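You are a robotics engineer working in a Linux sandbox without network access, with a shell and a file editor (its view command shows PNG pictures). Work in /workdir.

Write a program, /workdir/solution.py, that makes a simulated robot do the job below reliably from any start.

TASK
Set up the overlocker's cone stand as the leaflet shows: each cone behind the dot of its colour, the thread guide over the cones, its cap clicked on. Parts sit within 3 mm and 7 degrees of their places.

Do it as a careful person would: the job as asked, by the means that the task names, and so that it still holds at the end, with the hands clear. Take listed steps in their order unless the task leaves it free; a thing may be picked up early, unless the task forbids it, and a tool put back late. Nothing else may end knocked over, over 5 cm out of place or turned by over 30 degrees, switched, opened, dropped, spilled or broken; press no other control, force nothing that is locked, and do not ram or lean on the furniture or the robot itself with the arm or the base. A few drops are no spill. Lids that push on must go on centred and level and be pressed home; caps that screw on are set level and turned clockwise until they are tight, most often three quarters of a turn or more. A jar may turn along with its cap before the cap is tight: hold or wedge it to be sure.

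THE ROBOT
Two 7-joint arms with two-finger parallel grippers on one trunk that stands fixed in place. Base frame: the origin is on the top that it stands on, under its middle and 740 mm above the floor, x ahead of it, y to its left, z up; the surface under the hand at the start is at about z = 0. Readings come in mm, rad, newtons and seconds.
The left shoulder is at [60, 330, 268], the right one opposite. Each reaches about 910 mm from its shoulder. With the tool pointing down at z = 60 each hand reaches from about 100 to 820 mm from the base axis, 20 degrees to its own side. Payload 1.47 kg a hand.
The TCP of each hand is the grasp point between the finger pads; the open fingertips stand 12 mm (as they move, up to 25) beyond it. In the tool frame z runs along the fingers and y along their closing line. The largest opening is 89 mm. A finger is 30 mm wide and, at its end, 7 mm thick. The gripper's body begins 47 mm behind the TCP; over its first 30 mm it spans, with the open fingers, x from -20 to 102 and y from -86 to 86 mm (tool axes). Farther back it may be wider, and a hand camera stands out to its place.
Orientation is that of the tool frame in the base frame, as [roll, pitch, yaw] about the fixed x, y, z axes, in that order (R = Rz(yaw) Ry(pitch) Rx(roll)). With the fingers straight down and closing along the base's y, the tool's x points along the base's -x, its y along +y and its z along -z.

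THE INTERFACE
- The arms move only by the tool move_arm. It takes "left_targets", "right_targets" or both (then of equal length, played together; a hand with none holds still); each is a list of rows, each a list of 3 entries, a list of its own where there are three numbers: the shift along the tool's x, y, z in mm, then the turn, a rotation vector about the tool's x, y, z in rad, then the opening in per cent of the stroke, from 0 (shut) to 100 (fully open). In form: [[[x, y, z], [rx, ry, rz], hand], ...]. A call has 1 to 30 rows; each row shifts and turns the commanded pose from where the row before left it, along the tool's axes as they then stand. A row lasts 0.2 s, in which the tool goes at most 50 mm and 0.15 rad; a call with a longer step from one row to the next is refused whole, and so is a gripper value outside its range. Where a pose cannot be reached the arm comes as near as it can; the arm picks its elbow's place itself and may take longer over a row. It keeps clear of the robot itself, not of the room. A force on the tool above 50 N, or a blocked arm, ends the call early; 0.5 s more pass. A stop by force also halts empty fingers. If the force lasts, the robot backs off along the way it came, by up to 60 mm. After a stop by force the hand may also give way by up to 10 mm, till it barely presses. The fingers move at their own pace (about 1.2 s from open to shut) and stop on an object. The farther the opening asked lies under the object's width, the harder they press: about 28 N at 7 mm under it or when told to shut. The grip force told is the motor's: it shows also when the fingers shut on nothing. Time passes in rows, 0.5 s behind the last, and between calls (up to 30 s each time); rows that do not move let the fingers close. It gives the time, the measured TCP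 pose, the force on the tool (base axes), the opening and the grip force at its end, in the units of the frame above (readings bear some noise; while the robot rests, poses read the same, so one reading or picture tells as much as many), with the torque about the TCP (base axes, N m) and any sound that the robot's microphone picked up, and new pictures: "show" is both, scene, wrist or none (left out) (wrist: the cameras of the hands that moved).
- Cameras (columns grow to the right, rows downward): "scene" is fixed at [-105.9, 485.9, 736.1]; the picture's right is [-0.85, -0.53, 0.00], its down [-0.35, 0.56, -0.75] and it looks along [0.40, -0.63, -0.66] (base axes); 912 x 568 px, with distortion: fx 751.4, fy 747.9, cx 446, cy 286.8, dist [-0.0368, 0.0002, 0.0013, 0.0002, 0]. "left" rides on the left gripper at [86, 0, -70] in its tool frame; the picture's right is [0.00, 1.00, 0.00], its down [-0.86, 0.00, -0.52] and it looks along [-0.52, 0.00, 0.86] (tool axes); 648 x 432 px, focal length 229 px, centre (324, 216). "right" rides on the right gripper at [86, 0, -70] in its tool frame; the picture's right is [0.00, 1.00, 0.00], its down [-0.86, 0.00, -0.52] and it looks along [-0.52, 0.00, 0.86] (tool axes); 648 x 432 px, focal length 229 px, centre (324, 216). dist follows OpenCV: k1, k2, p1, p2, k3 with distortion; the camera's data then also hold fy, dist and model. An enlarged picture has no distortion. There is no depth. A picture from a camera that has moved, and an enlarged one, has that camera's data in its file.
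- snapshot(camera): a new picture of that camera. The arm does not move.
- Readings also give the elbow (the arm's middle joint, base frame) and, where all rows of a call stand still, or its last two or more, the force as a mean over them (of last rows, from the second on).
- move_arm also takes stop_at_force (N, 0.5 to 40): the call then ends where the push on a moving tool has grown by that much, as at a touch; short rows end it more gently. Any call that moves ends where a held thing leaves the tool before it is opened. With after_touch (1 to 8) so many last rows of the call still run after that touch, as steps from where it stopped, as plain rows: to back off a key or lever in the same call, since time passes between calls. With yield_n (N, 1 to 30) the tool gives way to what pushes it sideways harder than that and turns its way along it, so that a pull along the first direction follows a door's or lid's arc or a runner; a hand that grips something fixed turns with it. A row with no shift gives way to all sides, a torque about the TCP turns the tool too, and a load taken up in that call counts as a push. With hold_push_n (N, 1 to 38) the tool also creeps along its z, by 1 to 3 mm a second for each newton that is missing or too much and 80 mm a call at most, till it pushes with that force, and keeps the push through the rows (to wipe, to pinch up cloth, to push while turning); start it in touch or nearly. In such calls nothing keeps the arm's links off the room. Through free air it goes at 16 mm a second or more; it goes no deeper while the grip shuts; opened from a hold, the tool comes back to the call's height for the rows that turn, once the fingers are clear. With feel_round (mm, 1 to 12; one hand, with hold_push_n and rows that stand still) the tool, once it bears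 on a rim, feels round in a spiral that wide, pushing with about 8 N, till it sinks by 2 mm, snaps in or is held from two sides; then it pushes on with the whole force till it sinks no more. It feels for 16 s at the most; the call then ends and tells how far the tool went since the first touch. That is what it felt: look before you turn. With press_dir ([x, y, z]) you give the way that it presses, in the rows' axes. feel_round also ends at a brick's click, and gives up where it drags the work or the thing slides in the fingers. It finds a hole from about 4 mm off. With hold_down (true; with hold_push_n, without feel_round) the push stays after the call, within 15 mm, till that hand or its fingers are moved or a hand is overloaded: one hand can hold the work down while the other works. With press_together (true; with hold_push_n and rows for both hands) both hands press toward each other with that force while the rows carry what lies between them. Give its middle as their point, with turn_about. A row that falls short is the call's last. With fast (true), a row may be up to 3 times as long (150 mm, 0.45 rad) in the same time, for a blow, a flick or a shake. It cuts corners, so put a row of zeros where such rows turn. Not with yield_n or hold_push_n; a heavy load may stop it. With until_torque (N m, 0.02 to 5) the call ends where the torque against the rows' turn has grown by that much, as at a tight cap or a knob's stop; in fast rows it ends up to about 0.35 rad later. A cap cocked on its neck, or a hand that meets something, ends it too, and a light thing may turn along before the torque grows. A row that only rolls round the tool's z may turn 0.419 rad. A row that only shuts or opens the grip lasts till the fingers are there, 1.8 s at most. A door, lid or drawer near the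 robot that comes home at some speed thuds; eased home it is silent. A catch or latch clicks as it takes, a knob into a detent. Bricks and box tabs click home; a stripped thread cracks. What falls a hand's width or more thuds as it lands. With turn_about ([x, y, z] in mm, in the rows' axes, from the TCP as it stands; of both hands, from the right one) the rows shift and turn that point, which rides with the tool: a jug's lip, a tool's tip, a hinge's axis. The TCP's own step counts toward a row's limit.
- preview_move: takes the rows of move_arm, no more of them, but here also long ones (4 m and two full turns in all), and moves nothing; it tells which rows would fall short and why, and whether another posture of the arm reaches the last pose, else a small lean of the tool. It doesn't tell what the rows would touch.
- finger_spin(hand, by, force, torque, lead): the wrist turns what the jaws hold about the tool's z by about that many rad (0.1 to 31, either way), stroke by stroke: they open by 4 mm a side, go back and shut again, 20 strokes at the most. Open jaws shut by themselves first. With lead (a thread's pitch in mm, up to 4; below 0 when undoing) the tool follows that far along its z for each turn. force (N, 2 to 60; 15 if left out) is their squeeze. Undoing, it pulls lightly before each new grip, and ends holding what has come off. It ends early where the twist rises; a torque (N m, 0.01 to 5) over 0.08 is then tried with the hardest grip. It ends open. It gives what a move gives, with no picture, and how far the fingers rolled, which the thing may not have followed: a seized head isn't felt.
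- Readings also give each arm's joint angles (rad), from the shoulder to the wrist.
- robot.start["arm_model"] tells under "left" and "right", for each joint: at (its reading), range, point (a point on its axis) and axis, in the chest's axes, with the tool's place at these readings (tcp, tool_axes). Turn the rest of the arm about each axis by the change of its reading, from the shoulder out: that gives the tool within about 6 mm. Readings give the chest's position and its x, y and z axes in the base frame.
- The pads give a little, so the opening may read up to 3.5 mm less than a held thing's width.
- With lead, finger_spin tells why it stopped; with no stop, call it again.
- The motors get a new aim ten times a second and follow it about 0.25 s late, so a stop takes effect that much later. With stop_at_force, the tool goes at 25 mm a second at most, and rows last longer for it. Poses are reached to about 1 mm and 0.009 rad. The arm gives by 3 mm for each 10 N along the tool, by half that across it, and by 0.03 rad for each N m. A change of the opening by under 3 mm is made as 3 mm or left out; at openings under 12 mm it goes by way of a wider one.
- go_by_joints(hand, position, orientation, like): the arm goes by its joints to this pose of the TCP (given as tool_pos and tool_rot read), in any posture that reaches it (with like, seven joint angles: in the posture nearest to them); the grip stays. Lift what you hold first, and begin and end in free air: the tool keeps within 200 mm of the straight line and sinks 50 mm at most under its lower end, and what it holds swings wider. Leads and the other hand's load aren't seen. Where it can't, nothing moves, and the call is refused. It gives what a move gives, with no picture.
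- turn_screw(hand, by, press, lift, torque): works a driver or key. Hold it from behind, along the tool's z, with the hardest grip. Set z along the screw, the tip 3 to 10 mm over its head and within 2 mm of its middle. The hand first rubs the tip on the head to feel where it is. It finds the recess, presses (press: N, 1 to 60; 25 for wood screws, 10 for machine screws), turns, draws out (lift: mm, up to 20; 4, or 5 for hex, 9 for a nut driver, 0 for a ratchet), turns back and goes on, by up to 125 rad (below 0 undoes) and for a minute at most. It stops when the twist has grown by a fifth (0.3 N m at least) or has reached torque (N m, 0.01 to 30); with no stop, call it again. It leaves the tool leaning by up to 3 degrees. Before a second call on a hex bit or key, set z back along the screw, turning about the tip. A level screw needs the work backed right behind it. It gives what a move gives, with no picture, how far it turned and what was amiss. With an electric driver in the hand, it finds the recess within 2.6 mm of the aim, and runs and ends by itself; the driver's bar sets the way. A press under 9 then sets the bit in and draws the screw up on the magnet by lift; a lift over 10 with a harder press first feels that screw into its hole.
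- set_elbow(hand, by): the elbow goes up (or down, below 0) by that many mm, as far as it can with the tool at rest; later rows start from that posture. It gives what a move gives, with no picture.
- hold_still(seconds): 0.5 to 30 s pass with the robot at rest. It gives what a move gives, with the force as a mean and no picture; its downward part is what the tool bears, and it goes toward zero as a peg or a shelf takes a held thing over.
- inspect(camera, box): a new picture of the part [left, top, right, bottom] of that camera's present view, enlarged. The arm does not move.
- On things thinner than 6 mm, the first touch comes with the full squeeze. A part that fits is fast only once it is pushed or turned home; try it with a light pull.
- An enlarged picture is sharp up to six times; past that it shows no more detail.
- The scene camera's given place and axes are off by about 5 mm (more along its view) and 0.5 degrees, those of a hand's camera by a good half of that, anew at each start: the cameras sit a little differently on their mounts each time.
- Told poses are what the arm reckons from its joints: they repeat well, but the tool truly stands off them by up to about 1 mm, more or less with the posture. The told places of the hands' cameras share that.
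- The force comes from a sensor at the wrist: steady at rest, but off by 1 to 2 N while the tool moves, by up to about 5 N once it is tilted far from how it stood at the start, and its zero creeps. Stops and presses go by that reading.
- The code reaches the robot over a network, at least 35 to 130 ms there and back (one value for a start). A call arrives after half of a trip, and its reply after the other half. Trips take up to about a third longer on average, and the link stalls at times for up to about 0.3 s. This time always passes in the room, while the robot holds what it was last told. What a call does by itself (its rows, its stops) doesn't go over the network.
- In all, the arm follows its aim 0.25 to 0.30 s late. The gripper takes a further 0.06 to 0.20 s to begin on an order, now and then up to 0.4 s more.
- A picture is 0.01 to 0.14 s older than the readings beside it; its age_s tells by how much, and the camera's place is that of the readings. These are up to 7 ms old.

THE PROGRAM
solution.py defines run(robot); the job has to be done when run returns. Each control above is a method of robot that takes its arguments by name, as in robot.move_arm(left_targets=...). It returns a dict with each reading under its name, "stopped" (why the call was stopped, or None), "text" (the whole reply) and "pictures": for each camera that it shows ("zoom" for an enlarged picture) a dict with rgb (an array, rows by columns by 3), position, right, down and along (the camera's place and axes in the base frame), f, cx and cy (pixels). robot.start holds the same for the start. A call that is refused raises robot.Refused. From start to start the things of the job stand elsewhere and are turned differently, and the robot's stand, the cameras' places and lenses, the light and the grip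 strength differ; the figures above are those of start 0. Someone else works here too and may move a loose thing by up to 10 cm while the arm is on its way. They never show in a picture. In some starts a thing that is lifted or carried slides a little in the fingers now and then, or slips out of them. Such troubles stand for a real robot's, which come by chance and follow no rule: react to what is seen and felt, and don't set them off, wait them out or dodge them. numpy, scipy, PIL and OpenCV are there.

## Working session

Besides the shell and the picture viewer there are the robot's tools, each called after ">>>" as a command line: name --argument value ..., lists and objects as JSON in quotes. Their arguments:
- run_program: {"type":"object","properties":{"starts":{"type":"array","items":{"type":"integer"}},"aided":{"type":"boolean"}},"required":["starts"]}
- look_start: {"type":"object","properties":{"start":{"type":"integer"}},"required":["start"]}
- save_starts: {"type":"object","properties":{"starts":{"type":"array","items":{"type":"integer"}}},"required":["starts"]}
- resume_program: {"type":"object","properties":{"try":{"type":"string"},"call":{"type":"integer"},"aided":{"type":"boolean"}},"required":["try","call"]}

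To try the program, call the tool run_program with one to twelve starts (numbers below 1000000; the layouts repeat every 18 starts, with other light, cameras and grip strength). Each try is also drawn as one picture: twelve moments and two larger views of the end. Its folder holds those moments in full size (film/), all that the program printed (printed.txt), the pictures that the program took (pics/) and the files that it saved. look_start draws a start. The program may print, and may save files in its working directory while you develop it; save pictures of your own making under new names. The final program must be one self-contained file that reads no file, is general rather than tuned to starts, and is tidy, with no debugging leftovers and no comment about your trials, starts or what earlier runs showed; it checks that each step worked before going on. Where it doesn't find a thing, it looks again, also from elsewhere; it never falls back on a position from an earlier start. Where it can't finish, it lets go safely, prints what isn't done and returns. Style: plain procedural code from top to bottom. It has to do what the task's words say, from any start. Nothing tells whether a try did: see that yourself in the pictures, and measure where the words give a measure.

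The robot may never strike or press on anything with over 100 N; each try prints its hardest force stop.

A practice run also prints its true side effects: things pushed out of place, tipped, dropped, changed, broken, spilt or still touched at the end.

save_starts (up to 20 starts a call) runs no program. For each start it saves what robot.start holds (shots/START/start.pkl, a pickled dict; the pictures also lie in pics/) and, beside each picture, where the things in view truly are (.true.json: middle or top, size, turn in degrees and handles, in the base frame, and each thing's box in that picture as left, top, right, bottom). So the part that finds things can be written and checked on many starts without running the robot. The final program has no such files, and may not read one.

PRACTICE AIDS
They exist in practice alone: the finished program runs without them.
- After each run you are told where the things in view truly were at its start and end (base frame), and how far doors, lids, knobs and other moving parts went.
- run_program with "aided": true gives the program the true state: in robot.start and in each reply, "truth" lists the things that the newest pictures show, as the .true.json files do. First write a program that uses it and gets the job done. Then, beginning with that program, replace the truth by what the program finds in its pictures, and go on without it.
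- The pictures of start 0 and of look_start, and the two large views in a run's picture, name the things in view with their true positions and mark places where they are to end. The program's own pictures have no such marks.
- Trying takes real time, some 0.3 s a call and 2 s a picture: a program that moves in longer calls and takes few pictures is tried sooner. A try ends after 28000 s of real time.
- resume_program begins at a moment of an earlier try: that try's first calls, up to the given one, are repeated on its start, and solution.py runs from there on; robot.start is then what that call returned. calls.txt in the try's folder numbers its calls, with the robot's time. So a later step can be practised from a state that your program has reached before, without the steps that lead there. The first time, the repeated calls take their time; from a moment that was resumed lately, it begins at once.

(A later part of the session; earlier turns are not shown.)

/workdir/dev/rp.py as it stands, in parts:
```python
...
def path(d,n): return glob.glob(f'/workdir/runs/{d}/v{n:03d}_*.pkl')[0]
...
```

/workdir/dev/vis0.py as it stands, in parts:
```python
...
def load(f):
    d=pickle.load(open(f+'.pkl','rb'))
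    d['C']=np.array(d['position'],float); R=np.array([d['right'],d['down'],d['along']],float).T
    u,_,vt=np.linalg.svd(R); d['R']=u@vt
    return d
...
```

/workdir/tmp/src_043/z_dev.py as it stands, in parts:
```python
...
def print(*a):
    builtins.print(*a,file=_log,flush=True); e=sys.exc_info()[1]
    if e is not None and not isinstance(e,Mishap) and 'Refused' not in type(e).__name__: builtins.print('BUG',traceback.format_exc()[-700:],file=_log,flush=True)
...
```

>>> run_program --starts '[206,207,208,209,210,211,212,213]'

```text
start 206: the program ran to its end; ended at 884 s after 637 calls; force stops 0; side effects: none; picture: runs/044_start206/film.png
truly, at the start (base frame, mm): spool pin middle [232.0, 173.0, 59.0], turned -90.0 degrees; cone holder middle [332.0, -415.0, 28.0], turned -90.0 degrees; yellow overlock cone middle [426.0, 68.0, 65.0], turned 77.0 degrees; spool pin middle [232.0, 121.0, 59.0], turned -90.0 degrees; cone holder middle [348.0, -584.0, 28.0], turned 98.0 degrees; green overlock cone middle [322.0, 145.0, 65.0], turned -90.0 degrees; spool pin middle [232.0, 69.0, 59.0], turned -90.0 degrees; felt cushion middle [15.0, -567.0, 5.0], turned -146.0 degrees; cone holder middle [417.0, -378.0, 28.0], turned -60.0 degrees; blue overlock cone middle [422.0, 145.0, 65.0], turned -90.0 degrees; spool pin middle [232.0, 17.0, 59.0], turned -90.0 degrees; felt cushion middle [327.0, -489.0, 14.0], turned 48.0 degrees; cone holder middle [487.0, -519.0, 24.0], turned -23.0 degrees; red overlock cone middle [322.0, 45.0, 65.0], turned -90.0 degrees; thick mast middle [407.0, -35.0, 92.0], turned -90.0 degrees; thin mast middle [357.0, -355.0, 66.0], turned -90.0 degrees
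truly, at the end (base frame, mm): spool pin middle [257.0, -86.0, 63.0], turned -90.0 degrees; felt cushion middle [257.0, -314.0, 36.0], turned 130.0 degrees; cone holder middle [258.0, -238.0, 60.0], turned -89.0 degrees; yellow overlock cone middle [257.0, -85.0, 97.0], turned 77.0 degrees; spool pin middle [257.0, -162.0, 63.0], turned -100.0 degrees; felt cushion middle [257.0, -237.0, 36.0], turned -149.0 degrees; cone holder middle [258.0, -86.0, 60.0], turned -142.0 degrees; green overlock cone middle [256.0, -162.0, 97.0], turned -149.0 degrees; spool pin middle [257.0, -238.0, 63.0], turned 121.0 degrees; felt cushion middle [257.0, -162.0, 36.0], turned 31.0 degrees; cone holder middle [258.0, -314.0, 60.0], turned -110.0 degrees; blue overlock cone middle [258.0, -238.0, 97.0], turned -119.0 degrees; spool pin middle [257.0, -314.0, 63.0], turned -120.0 degrees; felt cushion middle [257.0, -86.0, 36.0], turned -110.0 degrees; red overlock cone middle [257.0, -314.0, 97.0], turned 150.0 degrees; thick mast middle [306.0, -200.0, 100.0], turned -180.0 degrees
cone 3: the fingers did not close on it as they should
The cone stand is set up.

start 207: the program ran to its end; ended at 1538 s after 913 calls; force stops 0; side effects: none; picture: runs/044_start207/film.png
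truly, at the start (base frame, mm): spool pin middle [232.0, 173.0, 59.0], turned -90.0 degrees; felt cushion middle [196.0, -405.0, 14.0], turned 7.0 degrees; cone holder middle [332.0, -415.0, 28.0], turned -90.0 degrees; yellow overlock cone middle [422.0, 45.0, 65.0], turned -90.0 degrees; spool pin middle [232.0, 121.0, 59.0], turned -90.0 degrees; felt cushion middle [124.0, -505.0, 5.0], turned 25.0 degrees; cone holder middle [406.0, -510.0, 28.0], turned -102.0 degrees; green overlock cone middle [322.0, 145.0, 65.0], turned -90.0 degrees; spool pin middle [232.0, 69.0, 59.0], turned -90.0 degrees; cone holder middle [403.0, -375.0, 28.0], turned -5.0 degrees; blue overlock cone middle [422.0, 145.0, 65.0], turned -90.0 degrees; spool pin middle [232.0, 17.0, 59.0], turned -90.0 degrees; felt cushion middle [319.0, -634.0, 13.0], turned 118.0 degrees; cone holder middle [467.0, -592.0, 28.0], turned 10.0 degrees; red overlock cone middle [322.0, 45.0, 65.0], turned -90.0 degrees; thick mast middle [407.0, -35.0, 92.0], turned -90.0 degrees
truly, at the end (base frame, mm): felt cushion middle [283.0, -315.0, 36.0], turned 28.0 degrees; yellow overlock cone middle [276.0, -87.0, 97.0], turned -88.0 degrees; felt cushion middle [281.0, -239.0, 36.0], turned 48.0 degrees; green overlock cone middle [279.0, -162.0, 97.0], turned -129.0 degrees; felt cushion middle [277.0, -87.0, 36.0], turned -91.0 degrees; blue overlock cone middle [281.0, -241.0, 97.0], turned -42.0 degrees; felt cushion middle [279.0, -162.0, 36.0], turned -171.0 degrees; red overlock cone middle [283.0, -315.0, 97.0], turned 148.0 degrees; thick mast middle [355.0, -53.0, 17.0], turned 172.0 degrees; thin mast middle [357.0, -355.0, 66.0], turned -90.0 degrees; thread guide middle [346.0, 44.0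, 23.0], turned -90.0 degrees; mast cap middle [405.0, -578.0, 19.0], turned -30.0 degrees
thick mast 1: it slipped out of the fingers
thick mast 1: it does not go into its seat
thick mast 1: the hand has no room there
thick mast 1: the hand has no room there
thick mast 1: it is not where it was seen
thick mast 1: the hand met something on the way down
thick mast 1: it is not where it was seen
Not done: thick mast 1, thin mast 1, guide 1, cap 1

start 208: the program ran to its end; ended at 1032 s after 699 calls; force stops 0; side effects: none; picture: runs/044_start208/film.png
truly, at the start (base frame, mm): spool pin middle [232.0, 173.0, 59.0], turned -90.0 degrees; felt cushion middle [205.0, -431.0, 14.0], turned 175.0 degrees; cone holder middle [332.0, -415.0, 28.0], turned -90.0 degrees; yellow overlock cone middle [422.0, 45.0, 65.0], turned -90.0 degrees; spool pin middle [232.0, 121.0, 59.0], turned -90.0 degrees; felt cushion middle [136.0, -597.0, 5.0], turned -119.0 degrees; cone holder middle [486.0, -595.0, 25.0], turned -20.0 degrees; green overlock cone middle [331.0, 144.0, 65.0], turned 0.0 degrees; spool pin middle [232.0, 69.0, 59.0], turned -90.0 degrees; cone holder middle [410.0, -436.0, 28.0], turned -64.0 degrees; blue overlock cone middle [407.0, 121.0, 65.0], turned 178.0 degrees; spool pin middle [232.0, 17.0, 59.0], turned -90.0 degrees; felt cushion middle [336.0, -640.0, 12.0], turned -145.0 degrees; cone holder middle [326.0, -490.0, 28.0], turned 168.0 degrees; red overlock cone middle [322.0, 45.0, 65.0], turned -90.0 degrees; thick mast middle [407.0, -35.0, 92.0], turned -90.0 degrees
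truly, at the end (base frame, mm): spool pin middle [257.0, -86.0, 63.0], turned -81.0 degrees; felt cushion middle [257.0, -238.0, 36.0], turned 168.0 degrees; cone holder middle [258.0, -238.0, 60.0], turned -90.0 degrees; yellow overlock cone middle [256.0, -86.0, 97.0], turned -81.0 degrees; spool pin middle [257.0, -162.0, 63.0], turned -90.0 degrees; felt cushion middle [257.0, -86.0, 36.0], turned 51.0 degrees; green overlock cone middle [257.0, -162.0, 97.0], turned -30.0 degrees; spool pin middle [257.0, -238.0, 63.0], turned 120.0 degrees; felt cushion middle [257.0, -314.0, 36.0], turned -36.0 degrees; cone holder middle [257.0, -161.0, 60.0], turned 75.0 degrees; blue overlock cone middle [258.0, -239.0, 97.0], turned 138.0 degrees; spool pin middle [257.0, -314.0, 63.0], turned -120.0 degrees; felt cushion middle [257.0, -162.0, 36.0], turned -77.0 degrees; cone holder middle [257.0, -86.0, 60.0], turned -22.0 degrees; red overlock cone middle [258.0, -312.0, 97.0], turned 160.0 degrees; thick mast middle [306.0, -200.0, 100.0], turned -180.0 degrees
felt 2: the fingers did not close on it as they should
The cone stand is set up.

start 209: the program ran to its end; ended at 1044 s after 738 calls; force stops 0; side effects: none; picture: runs/044_start209/film.png
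truly, at the start (base frame, mm): spool pin middle [232.0, 473.0, 59.0], turned -90.0 degrees; felt cushion middle [144.0, -100.0, 5.0], turned 33.0 degrees; cone holder middle [307.0, -104.0, 28.0], turned 66.0 degrees; yellow overlock cone middle [433.0, 344.0, 65.0], turned -157.0 degrees; spool pin middle [232.0, 421.0, 59.0], turned -90.0 degrees; felt cushion middle [136.0, -227.0, 5.0], turned 168.0 degrees; cone holder middle [469.0, -288.0, 28.0], turned -136.0 degrees; green overlock cone middle [322.0, 445.0, 65.0], turned -90.0 degrees; spool pin middle [232.0, 369.0, 59.0], turned -90.0 degrees; felt cushion middle [252.0, -304.0, 14.0], turned -87.0 degrees; cone holder middle [420.0, -134.0, 28.0], turned -15.0 degrees; blue overlock cone middle [411.0, 464.0, 65.0], turned -35.0 degrees; spool pin middle [232.0, 317.0, 59.0], turned -90.0 degrees; felt cushion middle [335.0, -182.0, 14.0], turned -154.0 degrees; cone holder middle [393.0, -275.0, 28.0], turned 10.0 degrees; red overlock cone middle [322.0, 345.0, 65.0], turned -90.0 degrees
truly, at the end (base frame, mm): felt cushion middle [257.0, 138.0, 36.0], turned 1.0 degrees; cone holder middle [258.0, -14.0, 60.0], turned 105.0 degrees; yellow overlock cone middle [257.0, 214.0, 97.0], turned -137.0 degrees; felt cushion middle [258.0, -14.0, 36.0], turned -143.0 degrees; green overlock cone middle [257.0, 137.0, 97.0], turned -170.0 degrees; felt cushion middle [257.0, 62.0, 36.0], turned 32.0 degrees; blue overlock cone middle [257.0, 60.0, 97.0], turned -135.0 degrees; felt cushion middle [256.0, 214.0, 36.0], turned 8.0 degrees; red overlock cone middle [258.0, -13.0, 97.0], turned -160.0 degrees; thick mast middle [306.0, 100.0, 100.0], turned -180.0 degrees; thin mast middle [302.0,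 101.0, 212.0], turned -90.0 degrees; thread guide middle [277.0, 101.0, 250.0], turned -90.0 degrees; mast cap middle [299.0, 101.0, 268.0], turned -11.0 degrees
felt 4: it slipped out of the fingers
felt 4: the fingers did not close on it as they should
felt 4: it slipped out of the fingers
The cone stand is set up.

start 210: the program ran to its end; ended at 1413 s after 917 calls; force stops 0; side effects: none; picture: runs/044_start210/film.png
truly, at the start (base frame, mm): spool pin middle [232.0, 173.0, 59.0], turned -90.0 degrees; cone holder middle [319.0, -410.0, 28.0], turned -180.0 degrees; yellow overlock cone middle [439.0, 58.0, 65.0], turned 164.0 degrees; spool pin middle [232.0, 121.0, 59.0], turned -90.0 degrees; felt cushion middle [266.0, -497.0, 14.0], turned 109.0 degrees; cone holder middle [330.0, -629.0, 28.0], turned 42.0 degrees; green overlock cone middle [322.0, 145.0, 65.0], turned -90.0 degrees; spool pin middle [232.0, 69.0, 59.0], turned -90.0 degrees; felt cushion middle [139.0, -587.0, 5.0], turned 174.0 degrees; cone holder middle [441.0, -426.0, 28.0], turned 39.0 degrees; blue overlock cone middle [422.0, 145.0, 65.0], turned -90.0 degrees; spool pin middle [232.0, 17.0, 59.0], turned -90.0 degrees; felt cushion middle [350.0, -544.0, 14.0], turned 103.0 degrees; cone holder middle [424.0, -503.0, 28.0], turned -90.0 degrees; red overlock cone middle [341.0, 41.0, 65.0], turned 164.0 degrees; thick mast middle [407.0, -35.0, 92.0], turned -90.0 degrees
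truly, at the end (base frame, mm): felt cushion middle [257.0, -313.0, 36.0], turned -58.0 degrees; yellow overlock cone middle [257.0, -85.0, 97.0], turned -176.0 degrees; felt cushion middle [258.0, -161.0, 36.0], turned -170.0 degrees; green overlock cone middle [258.0, -163.0, 97.0], turned -130.0 degrees; felt cushion middle [257.0, -238.0, 36.0], turned -156.0 degrees; blue overlock cone middle [257.0, -239.0, 97.0], turned -119.0 degrees; felt cushion middle [257.0, -86.0, 36.0], turned 173.0 degrees; red overlock cone middle [258.0, -314.0, 97.0], turned 124.0 degrees; thick mast middle [409.0, -150.0, 25.0], turned 149.0 degrees; thin mast middle [357.0, -355.0, 66.0], turned -90.0 degrees; thread guide middle [446.0, -234.0, 20.0], turned -64.0 degrees; mast cap middle [424.0, -591.0, 19.0], turned -90.0 degrees
felt 1: the fingers did not close on it as they should
thick mast 1: it slipped out of the fingers
thick mast 1: the fingers did not close on it as they should
thick mast 1: it is not where it was seen
thick mast 1: it is not where it was seen
thick mast 1: it is not where it was seen
Not done: thick mast 1, thin mast 1, guide 1, cap 1

start 211: the program ran to its end; ended at 857 s after 649 calls; force stops 0; side effects: none; picture: runs/044_start211/film.png
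truly, at the start (base frame, mm): spool pin middle [232.0, 173.0, 59.0], turned -90.0 degrees; cone holder middle [419.0, -374.0, 28.0], turned -5.0 degrees; yellow overlock cone middle [406.0, 39.0, 65.0], turned 3.0 degrees; spool pin middle [232.0, 121.0, 59.0], turned -90.0 degrees; felt cushion middle [275.0, -583.0, 14.0], turned 19.0 degrees; cone holder middle [364.0, -598.0, 28.0], turned -86.0 degrees; green overlock cone middle [322.0, 145.0, 65.0], turned -90.0 degrees; spool pin middle [232.0, 69.0, 59.0], turned -90.0 degrees; cone holder middle [414.0, -433.0, 28.0], turned 90.0 degrees; blue overlock cone middle [422.0, 145.0, 65.0], turned -90.0 degrees; spool pin middle [232.0, 17.0, 59.0], turned -90.0 degrees; felt cushion middle [320.0, -479.0, 14.0], turned -157.0 degrees; cone holder middle [410.0, -532.0, 28.0], turned -162.0 degrees; red overlock cone middle [322.0, 45.0, 65.0], turned -90.0 degrees; thick mast middle [407.0, -35.0, 92.0], turned -90.0 degrees; thin mast middle [357.0, -355.0, 66.0], turned -90.0 degrees
truly, at the end (base frame, mm): spool pin middle [257.0, -86.0, 63.0], turned -90.0 degrees; felt cushion middle [257.0, -314.0, 36.0], turned -58.0 degrees; cone holder middle [257.0, -313.0, 60.0], turned -55.0 degrees; yellow overlock cone middle [257.0, -86.0, 97.0], turned 2.0 degrees; spool pin middle [257.0, -162.0, 63.0], turned -99.0 degrees; felt cushion middle [258.0, -162.0, 36.0], turned 147.0 degrees; cone holder middle [258.0, -85.0, 60.0], turned -6.0 degrees; green overlock cone middle [257.0, -161.0, 97.0], turned -130.0 degrees; spool pin middle [257.0, -238.0, 63.0], turned 120.0 degrees; felt cushion middle [258.0, -86.0, 36.0], turned -141.0 degrees; cone holder middle [258.0, -237.0, 60.0], turned 60.0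 degrees; blue overlock cone middle [257.0, -236.0, 97.0], turned -40.0 degrees; spool pin middle [257.0, -314.0, 63.0], turned -119.0 degrees; felt cushion middle [258.0, -237.0, 36.0], turned -105.0 degrees; cone holder middle [258.0, -161.0, 60.0], turned -142.0 degrees; red overlock cone middle [257.0, -313.0, 97.0], turned 170.0 degrees
The cone stand is set up.

start 212: the program ran to its end; ended at 1214 s after 756 calls; force stops 0; side effects: none; picture: runs/044_start212/film.png
truly, at the start (base frame, mm): spool pin middle [232.0, 273.0, 59.0], turned -90.0 degrees; felt cushion middle [179.0, -328.0, 11.0], turned 115.0 degrees; cone holder middle [363.0, -331.0, 28.0], turned 105.0 degrees; yellow overlock cone middle [410.0, 158.0, 65.0], turned -67.0 degrees; spool pin middle [232.0, 221.0, 59.0], turned -90.0 degrees; felt cushion middle [97.0, -467.0, 5.0], turned 52.0 degrees; cone holder middle [362.0, -519.0, 28.0], turned 127.0 degrees; green overlock cone middle [322.0, 245.0, 65.0], turned -90.0 degrees; spool pin middle [232.0, 169.0, 59.0], turned -90.0 degrees; felt cushion middle [247.0, -450.0, 14.0], turned -18.0 degrees; cone holder middle [424.0, -315.0, 28.0], turned -90.0 degrees; blue overlock cone middle [422.0, 245.0, 65.0], turned -90.0 degrees; spool pin middle [232.0, 117.0, 59.0], turned -90.0 degrees; felt cushion middle [354.0, -407.0, 14.0], turned -111.0 degrees; cone holder middle [437.0, -392.0, 28.0], turned 116.0 degrees; red overlock cone middle [322.0, 145.0, 65.0], turned -90.0 degrees
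truly, at the end (base frame, mm): felt cushion middle [257.0, -214.0, 36.0], turned 65.0 degrees; yellow overlock cone middle [257.0, 14.0, 97.0], turned -87.0 degrees; green overlock cone middle [258.0, -63.0, 97.0], turned -140.0 degrees; blue overlock cone middle [258.0, -139.0, 97.0], turned 139.0 degrees; felt cushion middle [257.0, 14.0, 36.0], turned -45.0 degrees; red overlock cone middle [258.0, -216.0, 97.0], turned 160.0 degrees; thick mast middle [307.0, -100.0, 100.0], turned 180.0 degrees; thin mast middle [307.0, -100.0, 212.0], turned -90.0 degrees; thread guide middle [483.0, -116.0, 12.0], turned -87.0 degrees; mast cap middle [424.0, -491.0, 19.0], turned -90.0 degrees
holder 2: the fingers did not close on it as they should
guide 1: it slipped out of the fingers
Not done: guide 1, cap 1

start 213: the program ran to its end; ended at 817 s after 601 calls; force stops 0; side effects: none; picture: runs/044_start213/film.png
truly, at the start (base frame, mm): spool pin middle [232.0, 223.0, 59.0], turned -90.0 degrees; felt cushion middle [240.0, -365.0, 14.0], turned -90.0 degrees; cone holder middle [332.0, -365.0, 28.0], turned -90.0 degrees; yellow overlock cone middle [422.0, 95.0, 65.0], turned -90.0 degrees; spool pin middle [232.0, 171.0, 59.0], turned -90.0 degrees; felt cushion middle [272.0, -537.0, 14.0], turned 149.0 degrees; cone holder middle [360.0, -556.0, 28.0], turned 116.0 degrees; green overlock cone middle [322.0, 195.0, 65.0], turned -90.0 degrees; spool pin middle [232.0, 119.0, 59.0], turned -90.0 degrees; felt cushion middle [38.0, -473.0, 5.0], turned -108.0 degrees; cone holder middle [424.0, -365.0, 28.0], turned -90.0 degrees; blue overlock cone middle [402.0, 214.0, 65.0], turned -98.0 degrees; spool pin middle [232.0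, 67.0, 59.0], turned -90.0 degrees; felt cushion middle [332.0, -453.0, 14.0], turned -90.0 degrees; cone holder middle [419.0, -472.0, 28.0], turned 53.0 degrees; red overlock cone middle [322.0, 95.0, 65.0], turned -90.0 degrees
truly, at the end (base frame, mm): felt cushion middle [258.0, -188.0, 36.0], turned -100.0 degrees; yellow overlock cone middle [257.0, -36.0, 97.0], turned -100.0 degrees; felt cushion middle [256.0, -36.0, 36.0], turned 70.0 degrees; green overlock cone middle [257.0, -113.0, 97.0], turned -130.0 degrees; felt cushion middle [257.0, -263.0, 36.0], turned -117.0 degrees; blue overlock cone middle [258.0, -189.0, 97.0], turned 172.0 degrees; felt cushion middle [258.0, -112.0, 36.0], turned -79.0 degrees; red overlock cone middle [258.0, -265.0, 97.0], turned -99.0 degrees; thick mast middle [306.0, -150.0, 100.0], turned 180.0 degrees; thin mast middle [302.0, -150.0, 212.0], turned -90.0 degrees; thread guide middle [277.0, -149.0, 250.0], turned -90.0 degrees; mast cap middle [299.0, -150.0, 268.0], turned -30.0 degrees
The cone stand is set up.
```

```bash
cd /workdir; ls runs/044_start207 runs/044_start207/pics | head -20; ls runs/044_start207/pics | wc -l; head -5 runs/044_start207/calls.txt | cut -c1-300; grep -n "left the tool\|slip" runs/044_start2*/calls.txt | cut -c1-250 | head; cat dev/rp.py
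```

```text
runs/044_start207:
calls.txt
film
film.png
pics
printed.txt
solution.py

runs/044_start207/pics:
000_left.json
000_left.png
000_right.json
000_right.png
000_scene.json
000_scene.png
008_right.json
008_right.png
011_right.json
011_right.png
015_right.json
468
1 2.8 s go_by_joints
2 5.4 s go_by_joints
3 7.7 s go_by_joints
4 9.9 s go_by_joints
5 10.8 s move_arm
"""replay harness: job,args,views=replay('runs/021_start48',29)"""
import pickle,glob,os,sys,time,numpy as np,cv2
from types import SimpleNamespace as NS
np.set_printoptions(precision=1,suppress=True,linewidth=200)
for _f in 'a_parts b_motion c1_fit c2_find c3_look d_plan e_job'.split(): exec(compile(open(f'/workdir/src/{_f}.py').read(),_f,'exec'),globals())
class Ref(Exception): pass
def unpack(r):
    if r and r.get('pictures'): r=dict(r,pictures={k:dict(p,rgb=cv2.imdecode(p['rgb'],1)) for k,p in r['pictures'].items()})
    return r
class Fake:
    Refused=Ref
    def __init__(s,R,start): s.R=list(R); s.start=unpack(start)
    def __getattr__(s,name):
        def f(**k):
            r=s.R.pop(0)
            if r is None: raise Ref()
            return unpack(r)
        return f
VIEWS=[]; _vo=view_of
def view_of(*a): v=_vo(*a); VIEWS.append(v); return v
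def path(d,n): return glob.glob(f'/workdir/runs/{d}/v{n:03d}_*.pkl')[0]
def restore(f):
    r=pickle.load(open(f,'rb')); job,a=pickle.loads(r['before']); job.robot=Fake(r['replies'],r['start']); VIEWS.clear()
    if not hasattr(job,'whites'): job.whites={}
    for i in job.built:
        if i.kind=='block': i.kind='low block'
    if job.built: take_stock(job)
    return r['name'],job,a
def replay(d,n=None):
    name,job,a=restore(path(d,n) if n else d); out=globals()[name](job,*a); return job,a,list(VIEWS),out
def pictures(d,n=None):
    """state before the call and its views, without running it"""
    name,job,a=restore(path(d,n) if n else d); V=[]
    for r in job.robot.R:
        if r and r.get('pictures'):
            r=unpack(r); h=min(SHOULDERS,key=lambda h:np.linalg.norm(np.array(job.now[h+'_tool_pos'])-list(r['pictures'].values())[0]['position'])); V.append(_vo(job,h,r))
        elif r and 'left_tool_pos' in r: job.now=r
    return job,a,V
def draw(view,items,others=[],img=None,col=(0,255,255)):
    img=view.rgb[...,::-1].copy() if img is None else img
    for it in items:
        p,_=outline(view,it,[o for o in others if o is not it])
        for u in project(view,p)[0]: cv2.circle(img,tuple(int(round(x*16)) for x in u),14,col,-1,cv2.LINE_AA,4)
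    return img
def sheet(ims,cols,scale=1,out='/workdir/tmp/m.png'):
    ims=[cv2.resize(im,(int(648*scale),int(432*scale)),interpolation=cv2.INTER_AREA) for im in ims]
    while len(ims)%cols: ims.append(ims[0]*0)
    cv2.imwrite(out,np.vstack([np.hstack(ims[i:i+cols]) for i in range(0,len(ims),cols)]))
def label(im,s): cv2.putText(im,s,(5,26),0,0.9,(255,0,255),2); return im
def ds(it): return '%s%s(%.0f,%.0f,%.0f)%s s%.2f'%(it.kind,'/'+it.colour[0] if it.colour else '',*middle(it),' L%.2f'%lean(it.pose) if lean(it.pose)>.06 else '',it.score)
def rv(T): return (Rotation.from_matrix(T[:3,:3]).as_rotvec()*100).round(1)
_restore0=restore
def restore(f):
    name,job,a=_restore0(f); m='/workdir/tmp/mounts_%s.pkl'%f.split('/')[-2]
    if name!='get_bearings' and os.path.exists(m): job.mounts=pickle.load(open(m,'rb'))
    return name,job,a
_restore1=restore
def restore(f):
    name,job,a=_restore1(f)
    if name!='get_bearings' and not getattr(job,'wall',None): job.wall=job.plate.pose[0,3]+481; job.mat.pose=job.plate.pose@shift(75,0,0); job.mat.pose[2,3]=0
    return name,job,a
_restore2=restore
def restore(f):
    name,job,a=_restore2(f)
    if name=='get_bearings': job.wall=np.inf
    return name,job,a
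_restore3=restore
def restore(f):
    name,job,a=_restore3(f); m='/workdir/tmp/clutter_%s.pkl'%f.split('/')[-2]
    if name!='get_bearings' and os.path.exists(m): job.clutter=pickle.load(open(m,'rb'))
    return name,job,a
```

View /workdir/runs/044_start207/film.png

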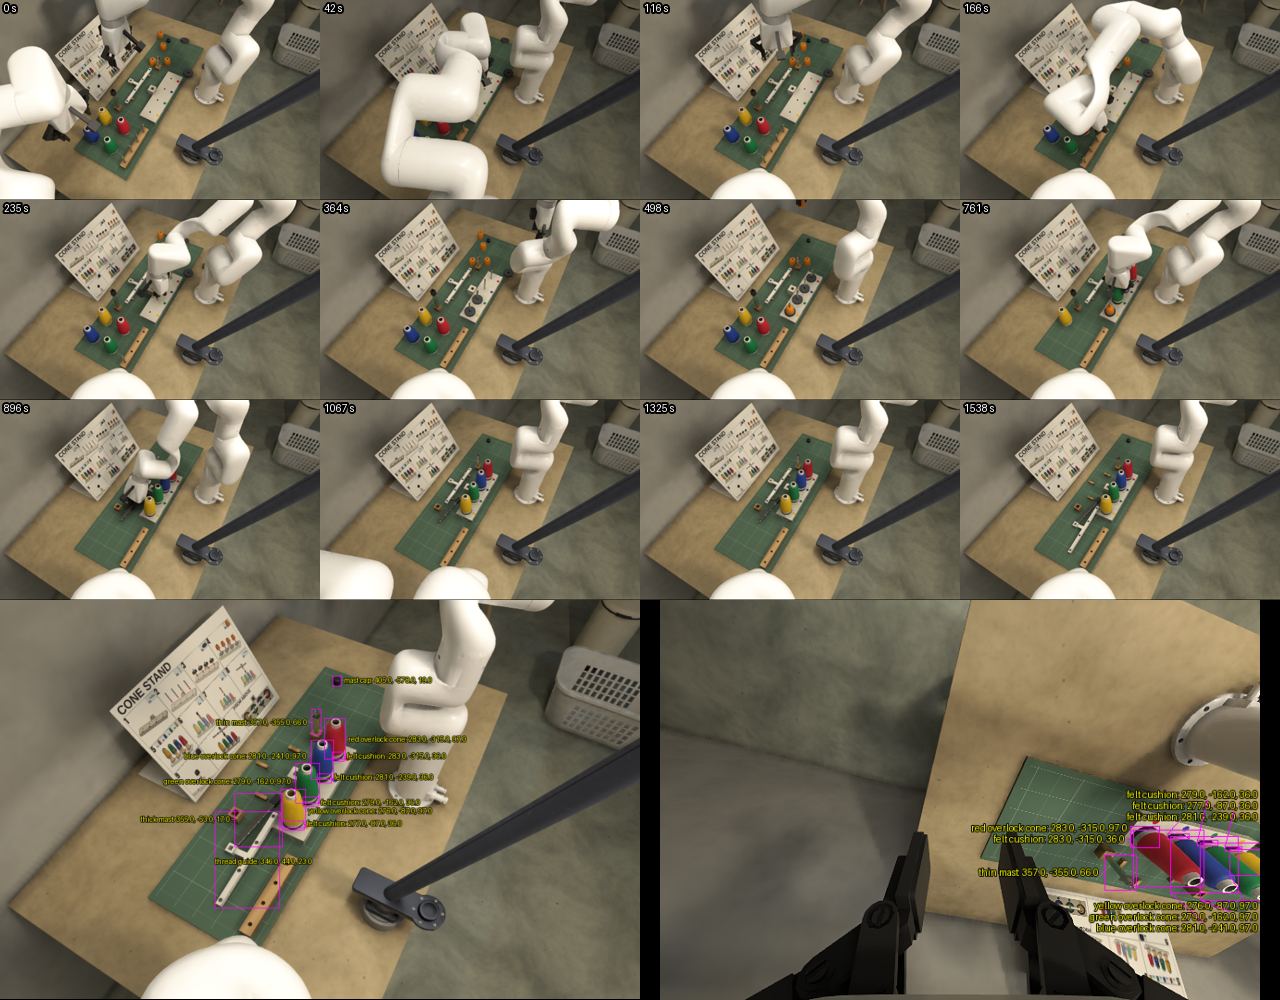

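```bash
cd /workdir && cat src/c3_look.py
```

```text
# ---------------------------------------------------------------- looking

REACH = (-150, -1000), (800, 1000)          # the corners of the area that is searched
OVERVIEW = {'right': (-1.25, -0.35, 0.55), 'left': (-0.75, 0.15)}       # bearings to look from
PARTS = ([('cone', colour, 1) for colour in COLOURS]
         + [(kind, None, count) for kind, count in (('holder', 4), ('guide', 1), ('felt', 4), ('thick mast', 1),
                                                    ('thin mast', 1), ('pin', 4), ('cap', 1))])


def look(job, hand):
    return view_of(job, hand, job.robot.snapshot(camera=hand))


def look_thoroughly(job, hand):
    """A picture, and enlargements of the part of it that lies ahead of the fingers."""
    boxes = [[30, 20, 354, 236], [294, 20, 618, 236]]
    return [look(job, hand)] + [view_of(job, hand, job.robot.inspect(camera=hand, box=box)) for box in boxes]


def look_closely(job, hand, points, margin):
    """An enlarged picture of these points, with a margin in mm around them."""
    wide = job.lenses[hand]
    wide.camera = tool_pose(job, hand) @ wide.on_tool @ job.mounts[hand]
    pixels, scale = project(wide, points)
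    low, high = (pixels - margin * scale[:, None]).min(axis=0), (pixels + margin * scale[:, None]).max(axis=0)
    frame = np.array(wide.rgb.shape[1::-1])
    half = frame / 2 * np.clip(((high - low) / frame).max(), 1 / 6, 1)
    centre = np.clip((low + high) / 2, half, frame - half)
    box = [int(edge) for edge in (*(centre - half), *(centre + half))]
    return view_of(job, hand, job.robot.inspect(camera=hand, box=box))


def head(item):
    """Points on as much of a part as a close look takes in."""
    points = SKINS[item.kind]
    top = [0, 0, HANDLING[item.kind].height]
    reach = 62 if item.kind == 'guide' else 70 if 'mast' in item.kind and lean(item.pose) < 0.5 else 999
    return moved(item.pose, points[np.linalg.norm(points - top, axis=1) < reach])


def overview(job, variant):
    """Pictures of the whole table from high up; each variant takes them from other places."""
    views = []
    for hand, angles in OVERVIEW.items():
        for angle in angles:
            twist = np.pi + (0, 1.3, -1.3)[variant % 3]
            pose = around(hand, angle + 0.2 * (variant % 2), 380, max(340, job.tallest + 90), twist)
            job.opening[hand] = STROKE
            travel(job, hand, pose, False)
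            set_fingers(job, hand, STROKE)
            views += look_thoroughly(job, hand) if variant else [look(job, hand)]
    return views


def round_the_plate(job, hand):
    """Pictures of the plate from two heights and from all sides."""
    spot = min((job.plate.pose @ shift(0, y) for y in (-76, -38, 0, 38, 76)), key=lambda pose: abs(radius(hand, pose) - 400))
    views = []
    for z, twist in ((240, 0.6), (190, 0.6), (190, 2.2), (240, np.pi), (190, -2.2), (190, -0.6), (240, -1.5)):
        pose = around(hand, bearing(hand, spot), radius(hand, spot), spot[2, 3] + z, twist)
        if posture(hand, pose, False):
            travel(job, hand, pose, False)
            views.append(look(job, hand))
    line(job, hand, shift(z=60) @ job.aim[hand])
    return views


def measure_mat(job, views):
    """Finds the mat anew, now that the plate and the cameras are known."""
    job.built = [job.plate]
    job.mat.pose = (hunches(job, views, ground_grid(job, *REACH), 'mat', 'olive', 0, 1) + [job.mat.pose])[0]
    fit(views, job.mat, job.built, job.mat.pose, (3, 3, 0.1, 0, 0, 0.01), (20, 20, 0))
    job.built = [job.mat, job.plate]


def table_in(job, views):
    """The outline of the table top: the patch of its colour that lies round the mat."""
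    grid = ground_grid(job, *REACH)
    on_mat = cv2.dilate((grid[..., 2] > 0).astype(np.uint8), np.ones((21, 21)))
    wood = on_mat | (votes(job, views, grid, 'table', [0]) > 0.6)
    _, patches = cv2.connectedComponents(cv2.erode(wood, np.ones((7, 7))))
    top = np.vstack([grid[patches == patches[grid[..., 2] > 0].max()],
                     moved(job.mat.pose, CORNERS['mat'] * [1.6, 1.2, 0])])
    return cv2.convexHull(top[:, :2].astype(np.float32))


def leaflet_in(job, views):
    """Points on the leaflet: the sheet that leans away behind the mat. It is placed by the paper's near edge."""
    x, y = np.meshgrid(np.arange(215, 345, CELL), np.arange(-420, 420, CELL))
    grid = moved(job.plate.pose, np.dstack([x, y, np.zeros_like(x)])) * [1, 1, 0]
    paper = cv2.blur(votes(job, views, grid, 'white', [0]), (3, 3)) > 0.5
    rows = np.flatnonzero(paper.any(axis=1))
    if len(rows) < 20:
        return np.zeros((0, 3))
    near, along = x[rows, paper[rows].argmax(axis=1)], y[rows, 0]
    slant = max(np.linspace(-0.15, 0.15, 31), key=lambda slant: np.sum(
        np.abs(near - slant * along - np.median(near - slant * along)) < 4))
    ahead = near - slant * along
    ends = along[np.abs(ahead - np.median(ahead)) < 8][[0, -1]]
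    up, side = np.reshape(np.meshgrid(np.arange(0, 260, 16), np.arange(ends[0] - 4, ends[1] + 12, 12)), (2, -1))
    return moved(job.plate.pose, np.c_[np.median(ahead) + slant * side + 0.5 * up, side, up]) - [0, 0, job.plate.pose[2, 3]]


def dots_in(job, views):
    """The colours of the plate's dots, in the order of the pins."""
    hues = {'red': (1, 0.17), 'blue': (-0.3, 0.9), 'green': (-0.9, -0.4), 'yellow': (0.17, -1)}
    seen = []
    for y in SLOTS:
        points = moved(job.plate.pose, disc(3, PLATE, DOT, y)[::5])
        seen.append(sum((sample(log_colours(view.rgb) - job.whites[view.hand], project(view, points)[0][None])
                         [0, in_sight(view, points, []), :2]).sum(axis=0) for view in views))
    return max(permutations(COLOURS), key=lambda order: sum(unit(hue) @ hues[name] for hue, name in zip(seen, order)))


def take_note(job, views, low, high):
    """Brings the list of loose parts up to date with these pictures, between two corners of the table."""
    for item in job.things:
        inside = (middle(item)[:2] > low).all() and (middle(item)[:2] < high).all()
        if inside and TINT_OF.get(item.kind) != 'steel' and fill(job, views, item) < 0.4:
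            forget(job, item)
    grid = ground_grid(job, low, high)
    for kind, colour, count in PARTS:
        is_wanted = job.wanted == (kind, colour)
        known = [item for item in job.things if not (is_wanted and is_doubtful(job, item))] + job.built
        missing = count - sum((item.kind, item.colour) == (kind, colour) for item in known)
        if missing > 0:
            job.things += find(job, views, grid, kind, colour, missing, homes(job, kind) + [job.seat] * is_wanted)
    take_stock(job)


def find_stands(job, views):
    """Finds the wooden stands that parts come in. The guide hides its rests, so they are found by way of it."""
    corners = moved(job.mat.pose, CORNERS['mat'])
    grid = ground_grid(job, corners.min(axis=0), corners.max(axis=0))
    for kind in ('rack', 'tall block', 'low block'):
        job.built += find(job, views, grid, kind)
    places = hunches(job, views, grid + [0, 0, REST], 'guide', 'white', 0, 3)
    job.built += [thing('rests', shift(z=-REST) @ guide.pose) for guide in find(job, views, grid, 'guide', places=places)]


def get_bearings(job):
    """Finds the fixed things, calibrates both hand cameras on the plate, and finds the parts."""
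    for hand in SHOULDERS:
        job.lenses[hand] = view_of(job, hand, job.robot.start)
        job.lenses[hand].on_tool = inverse(tool_pose(job, hand)) @ job.lenses[hand].camera
    views, job.table = [], np.float32(oblong(*np.ptp(REACH, axis=0), 0, *np.mean(REACH, axis=0))[:, :2])
    for variant in range(3):
        views += overview(job, variant)
        own = [view for view in views if view.hand == 'right']
        balance(job, 'right', own)
        job.built = []
        for kind in ('mat', 'plate'):
            job.built += find(job, own, ground_grid(job, *REACH), kind)
        if len(job.built) == 2:
            break
    else:
        raise Mishap('the mat and the base plate are not to be seen')
    job.mat, job.plate = job.built
    for hand in ('left', 'right'):
        views += round_the_plate(job, hand)
        own = [view for view in views if view.hand == hand]
        calibrate(job, hand, own)
        balance(job, hand, own)
    measure_mat(job, views)
    job.table, job.clutter, job.dots = table_in(job, views), leaflet_in(job, views), dots_in(job, views)
    job.wall = job.table[..., 0].max()
    find_stands(job, views)
    take_note(job, views, *REACH)


def survey(job, variant):
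    take_note(job, overview(job, variant), *REACH)


def look_around(job, hand):
    """Searches the table under the hand from three sides."""
    spot, views = job.aim[hand], []
    set_fingers(job, hand, STROKE)
    distance = np.clip(radius(hand, spot), 300, job.wall - 220)
    for twist in (sideways(job, hand), np.pi, -sideways(job, hand)):
        pose = around(hand, bearing(hand, spot), distance, max(260, job.tallest + 80), twist)
        travel(job, hand, pose, False)
        views += look_thoroughly(job, hand)
    take_note(job, views, spot[:2, 3] - 400, spot[:2, 3] + 400)


def look_again(job, plan):
    """Checks from above that the things around a part are as they were. Returns whether the part is."""
    spot = middle(plan.item)
    take_note(job, [look(job, plan.hand)], spot[:2] - 200, spot[:2] + 200)
    for item in job.things:
        if item.kind == plan.item.kind and np.linalg.norm(middle(item) - spot) < 10:
            item.pose, plan.item = plan.item.pose, item
            return True
    return False


def is_wrong_side_up(job, hand, view, guide):
    """Whether a fallen guide is fitted with the wrong face up. Only the holes in its upper face have eyelets."""
    upright = bool(lean(guide.pose) < np.pi / 2)
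    offsets = np.array(list(product(np.arange(-4, 4.1, 0.4), np.arange(-6, 6.1, 0.4), [0])))
    eyelets = []
    for y in SLOTS:
        rim = moved(guide.pose, disc(4.6, 10 * upright, -SOCKET, y))
        if in_sight(view, rim, beside(job, guide)).all():
            close = look_closely(job, hand, rim, 10)
            holes = rim_strength(close, moved(guide.pose, disc(2.5, 10 * upright, -SOCKET, y)[:, None] + offsets)).mean(axis=0)
            if holes.max() > 0.55:
                rims = np.stack([disc(size, 10 * upright, -SOCKET, y) for size in np.arange(3.9, 5.3, 0.2)], axis=1)
                strengths = rim_strength(close, moved(guide.pose, rims + offsets[holes.argmax()])).max(axis=1)
                eyelets.append(np.percentile(strengths, 35))
    return bool(eyelets) and (np.mean(eyelets) > 0.19) != upright


def fit_upright(job, views, rod):
    """Fits a standing pin or mast from a few places along the line of sight, as a hole behind it can pass for its top."""
    ahead = unit((middle(rod) - views[0].camera[:3, 3]) * [1, 1, 0])
    trials = [thing(rod.kind, shift(*size * ahead) @ rod.pose) for size in (0, -3, 3, -6, 6)]
    for trial in trials:
        slack = (0.5, 0.5, 0.2, 0.02, 0.02, 0.05)
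        trial.score = fit(views, trial, beside(job, rod), trial.pose @ shift(z=10), slack) - 0.03 * (trial is not trials[0])
    best = max(trials, key=lambda trial: trial.score)
    rod.pose, rod.score = best.pose, best.score


def measure_loose(job, hand, item):
    """Measures a loose part from close by. Returns whether it is there; if not, it is forgotten."""
    forget(job, item)
    expected = thing(item.kind, item.pose)
    views = [look_closely(job, hand, head(item), 18)]
    is_astray = item.kind == 'guide' and not is_at_home(job, item)
    if is_astray:
        views.append(look(job, hand))
    lies_free = item.kind in STANDS_ALONE or lean(item.pose) > 0.9
    if is_rod(item):
        fit_rod(job, views, item)
    else:
        settle(job, views, item, 15, lies_free)
    if not lies_free:
        fit_upright(job, views, item)
    elif item.score < 0.62 and not is_rod(item):
        unsettle(job, views, item, expected.pose)
    if item.kind == 'cap' or item.kind in ('felt', 'holder') and item.score < 0.55:
        rethink(job, views, item)
    item.score *= credit(job, views, item)
    if lies_free and item.score < 0.55:
        grid = ground_grid(job, middle(expected)[:2] - 120, middle(expected)[:2] + 120)
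        for other in find(job, views, grid, item.kind, item.colour):
            if other.score > item.score + 0.03:
                item.pose, item.score = other.pose, other.score
    if item.kind == 'cap' and is_reversed(views[0], item, expected.pose):
        item.pose = end_for_end(item)
    if is_astray and is_wrong_side_up(job, hand, views[1], item):
        item.pose = end_for_end(item)
        settle(job, views, item, 4, True, True)
    if item.score > 0.42:
        job.things.append(item)
    else:
        job.refuted.append(expected)
    take_stock(job)
    return item.score > 0.42


def measure_grip(job, plan, jolted=False):
    """Measures how the held part lies in the fingers.

    One picture tells little along its line of sight, so the part is taken to have slid outward,
    or to have been gripped off its middle, or to have swung after a jolt, but not all at once.
    """
    tool, kind = tool_pose(job, plan.hand), plan.item.kind
    squeezed = job.now[plan.hand + '_grip_width'] / 54 if kind == 'felt' else 1
    start, pads = tool @ np.diag([1, squeezed, 1, 1]) @ inverse(plan.grip), tool @ shift(z=15)
    points = head(thing(kind, start)) if kind == 'guide' else moved(start, SKINS[kind])
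    views = [look_closely(job, plan.hand, points, 14)]

    def trial(handicap, change, slack, span):
        held = thing(kind, change_in(pads, change) @ start)
        held.score = fit(views, held, [], pads, slack, span) - handicap
        return held

    in_line = plan.grip[2, 2] < -0.98
    tight, loose = (0.006, 0.025, 0.004), (3, 1, 3, 0.01, 0.08, 0.01)
    trials = [trial(0.002 * z, (0, 0, z, 0, 0, 0), (0.4, 1, 4, *tight), (0, 2.4, 7)) for z in (0, 11, 22)]
    trials += [trial(0.05, (x, 0, 1, 0, 0, 0), (3, 1, 0.3, *tight), (2.4, 2.4, 0)) for x in (-5, 0, 5)]
    if jolted or not in_line:
        trials += [trial(0.04, (0, 0, 0, 0, swing, 0), (0.4, 1, 1, *tight), (0, 2.4, 2.4)) for swing in (-0.1, -0.05, 0.05, 0.1)]
    if not in_line:
        trials.append(trial(0, np.zeros(6), loose, (6, 0, 12)))
    if max(held.score for held in trials) < 0.55 and (jolted or not in_line):
        trials += [trial(0.1 + 0.05 * in_line, (0, 0, 0, 0, swing, 0), loose, (18, 0, 14)) for swing in (0, 0.2, -0.2, 0.45, -0.45)]
    held = max(trials, key=lambda held: held.score)
    if held.score > 0.36:
        plan.grip = plan.grip @ inverse(tool) @ start @ inverse(held.pose) @ tool


def fit_pin(job, views, pin, slot, others):
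    """Fits a pin in the plate, where it can lean any way within the play of its hole."""
    pivot = seat_of(job, 'pin', slot) @ shift(z=10)
    trials = [thing('pin', pivot @ turn(*tilt) @ shift(z=-10)) for tilt in [(0, 0, 0), *disc(0.04, 0)[::5]]]
    for trial in trials:
        trial.score = fit(views, trial, others, pivot, (0.4, 0.4, 0.1, 0.02, 0.02, 0))
    best = max(trials, key=lambda trial: trial.score - 0.3 * lean(trial.pose))
    pin.pose, pin.score = best.pose, best.score


def fit_guide(job, views, guide, others):
    """Fits the guide on its masts, which lean with it."""
    guide.score = fit(views, guide, others, guide.pose, (2, 2, 0.2, 0.015, 0.015, 0.01), (8, 8, 0))
    foot = seat_of(job, 'thick mast', 0)
    x, y, z = moved(inverse(foot), guide.pose[:3, 3])
    job.fitted['thin mast', 0].pose = foot @ turn(-y / z, x / z) @ shift(z=FOOT['thin mast'])


def measure_seat(job, plan, slot):
    """Measures what the held part is to go on, as its hand sees it from where it is."""
    hand, kind = plan.hand, plan.item.kind
    held = thing(kind, tool_pose(job, hand) @ inverse(plan.grip))
    seat = seat_of(job, kind, slot)
    mouth = moved(seat, disc(18, HANDLING[kind].depth))
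    base = job.fitted.get((RESTS_ON[kind], slot))
    if RESTS_ON[kind] in ('plate', 'pin'):
        mark = disc(42, PLATE, -8, SLOTS[slot]) if kind == 'cone' else disc(4, PLATE, DOT, SLOTS[slot])
        points = mouth if kind == 'thick mast' else np.vstack([mouth, moved(job.plate.pose, mark)])
        views = [look_closely(job, hand, points, 12)]
        before = job.plate.pose
        fit(views, job.plate, beside(job, job.plate) + [held], seat, (2, 2, 0.1, 0, 0, 0.002), (5, 5, 0))
        for item in job.fitted.values():
            item.pose = job.plate.pose @ inverse(before) @ item.pose
        if base:
            fit_pin(job, views, base, slot, beside(job, base) + [held])
    else:
        views = [look_closely(job, hand, np.vstack([mouth, mouth - [0, 0, 35]]), 14)]
        if kind == 'cap':
            guide = job.fitted['guide', 0]
            fit_guide(job, views, guide, beside(job, guide) + [held])
        else:
            fit(views, base, beside(job, base) + [held], base.pose @ shift(z=10), (1.5, 1.5, 0.1, 0.015, 0.015, 0.01), (7, 7, 0))
    job.seat = seat_of(job, kind, slot)


def sits(job, hand, placed, slot):
    """Whether a part that was let go shows in its place; its pose is then the measured one."""
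    play = 8 if placed.kind == 'guide' else 3
    if placed.kind == 'guide':
        placed.pose = change_in(placed.pose, SAG) @ placed.pose
    seat = middle(placed)
    views = [look_closely(job, hand, head(placed), 10 + play)]
    if placed.kind == 'pin':
        fit_pin(job, views, placed, slot, beside(job, placed))
    elif placed.kind == 'guide':
        fit_guide(job, views, placed, beside(job, placed))
    else:
        placed.score = fit(views, placed, beside(job, placed), placed.pose, (0.75, 0.75, 0.2, 0.015, 0.015, 0.01), (3, 3, 0))
    return placed.score > (0.38 if placed.kind == 'guide' else 0.48) and np.linalg.norm(middle(placed) - seat) < play + 1
```

```bash
cd /workdir && for s in 207 210 212; do echo == $s; python3 - <<EOF
import glob,json,os
d='runs/044_start$s'
calls={int(l.split()[0]):l.strip() for l in open(d+'/calls.txt')}
P={}
for f in sorted(glob.glob(d+'/pics/*.json')):
    n=int(os.path.basename(f).split('_')[0]); P.setdefault(n,[]).append(f)
t0={207:860,210:830,212:830}[$s]
out=[]
for n in sorted(P):
    if n and float(calls[n].split()[1])>t0:
        j=json.load(open(P[n][0])); out.append('%d(%s %s %s)'%(n,calls[n].split()[1],os.path.basename(P[n][0]).split('_')[1][0],[round(v) for v in j['position']]))
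print(' '.join(out[:45]))
EOF
done; cat runs/044_start207/pics/008_right.json | head -c 600
```

```text
== 207
== 210
== 212
{"position": [206.7, -772.5, 409.1], "right": [-0.9487, -0.3162, -0.0035], "down": [-0.2724, 0.8117, 0.5167], "along": [-0.1605, 0.4911, -0.8562], "f": 228.8, "cx": 324.0, "cy": 216.0, "age_s": 0.036}Traceback (most recent call last):
  File "<stdin>", line 10, in <module>
KeyError: 911
Traceback (most recent call last):
  File "<stdin>", line 10, in <module>
KeyError: 913
Traceback (most recent call last):
  File "<stdin>", line 10, in <module>
KeyError: 754
```

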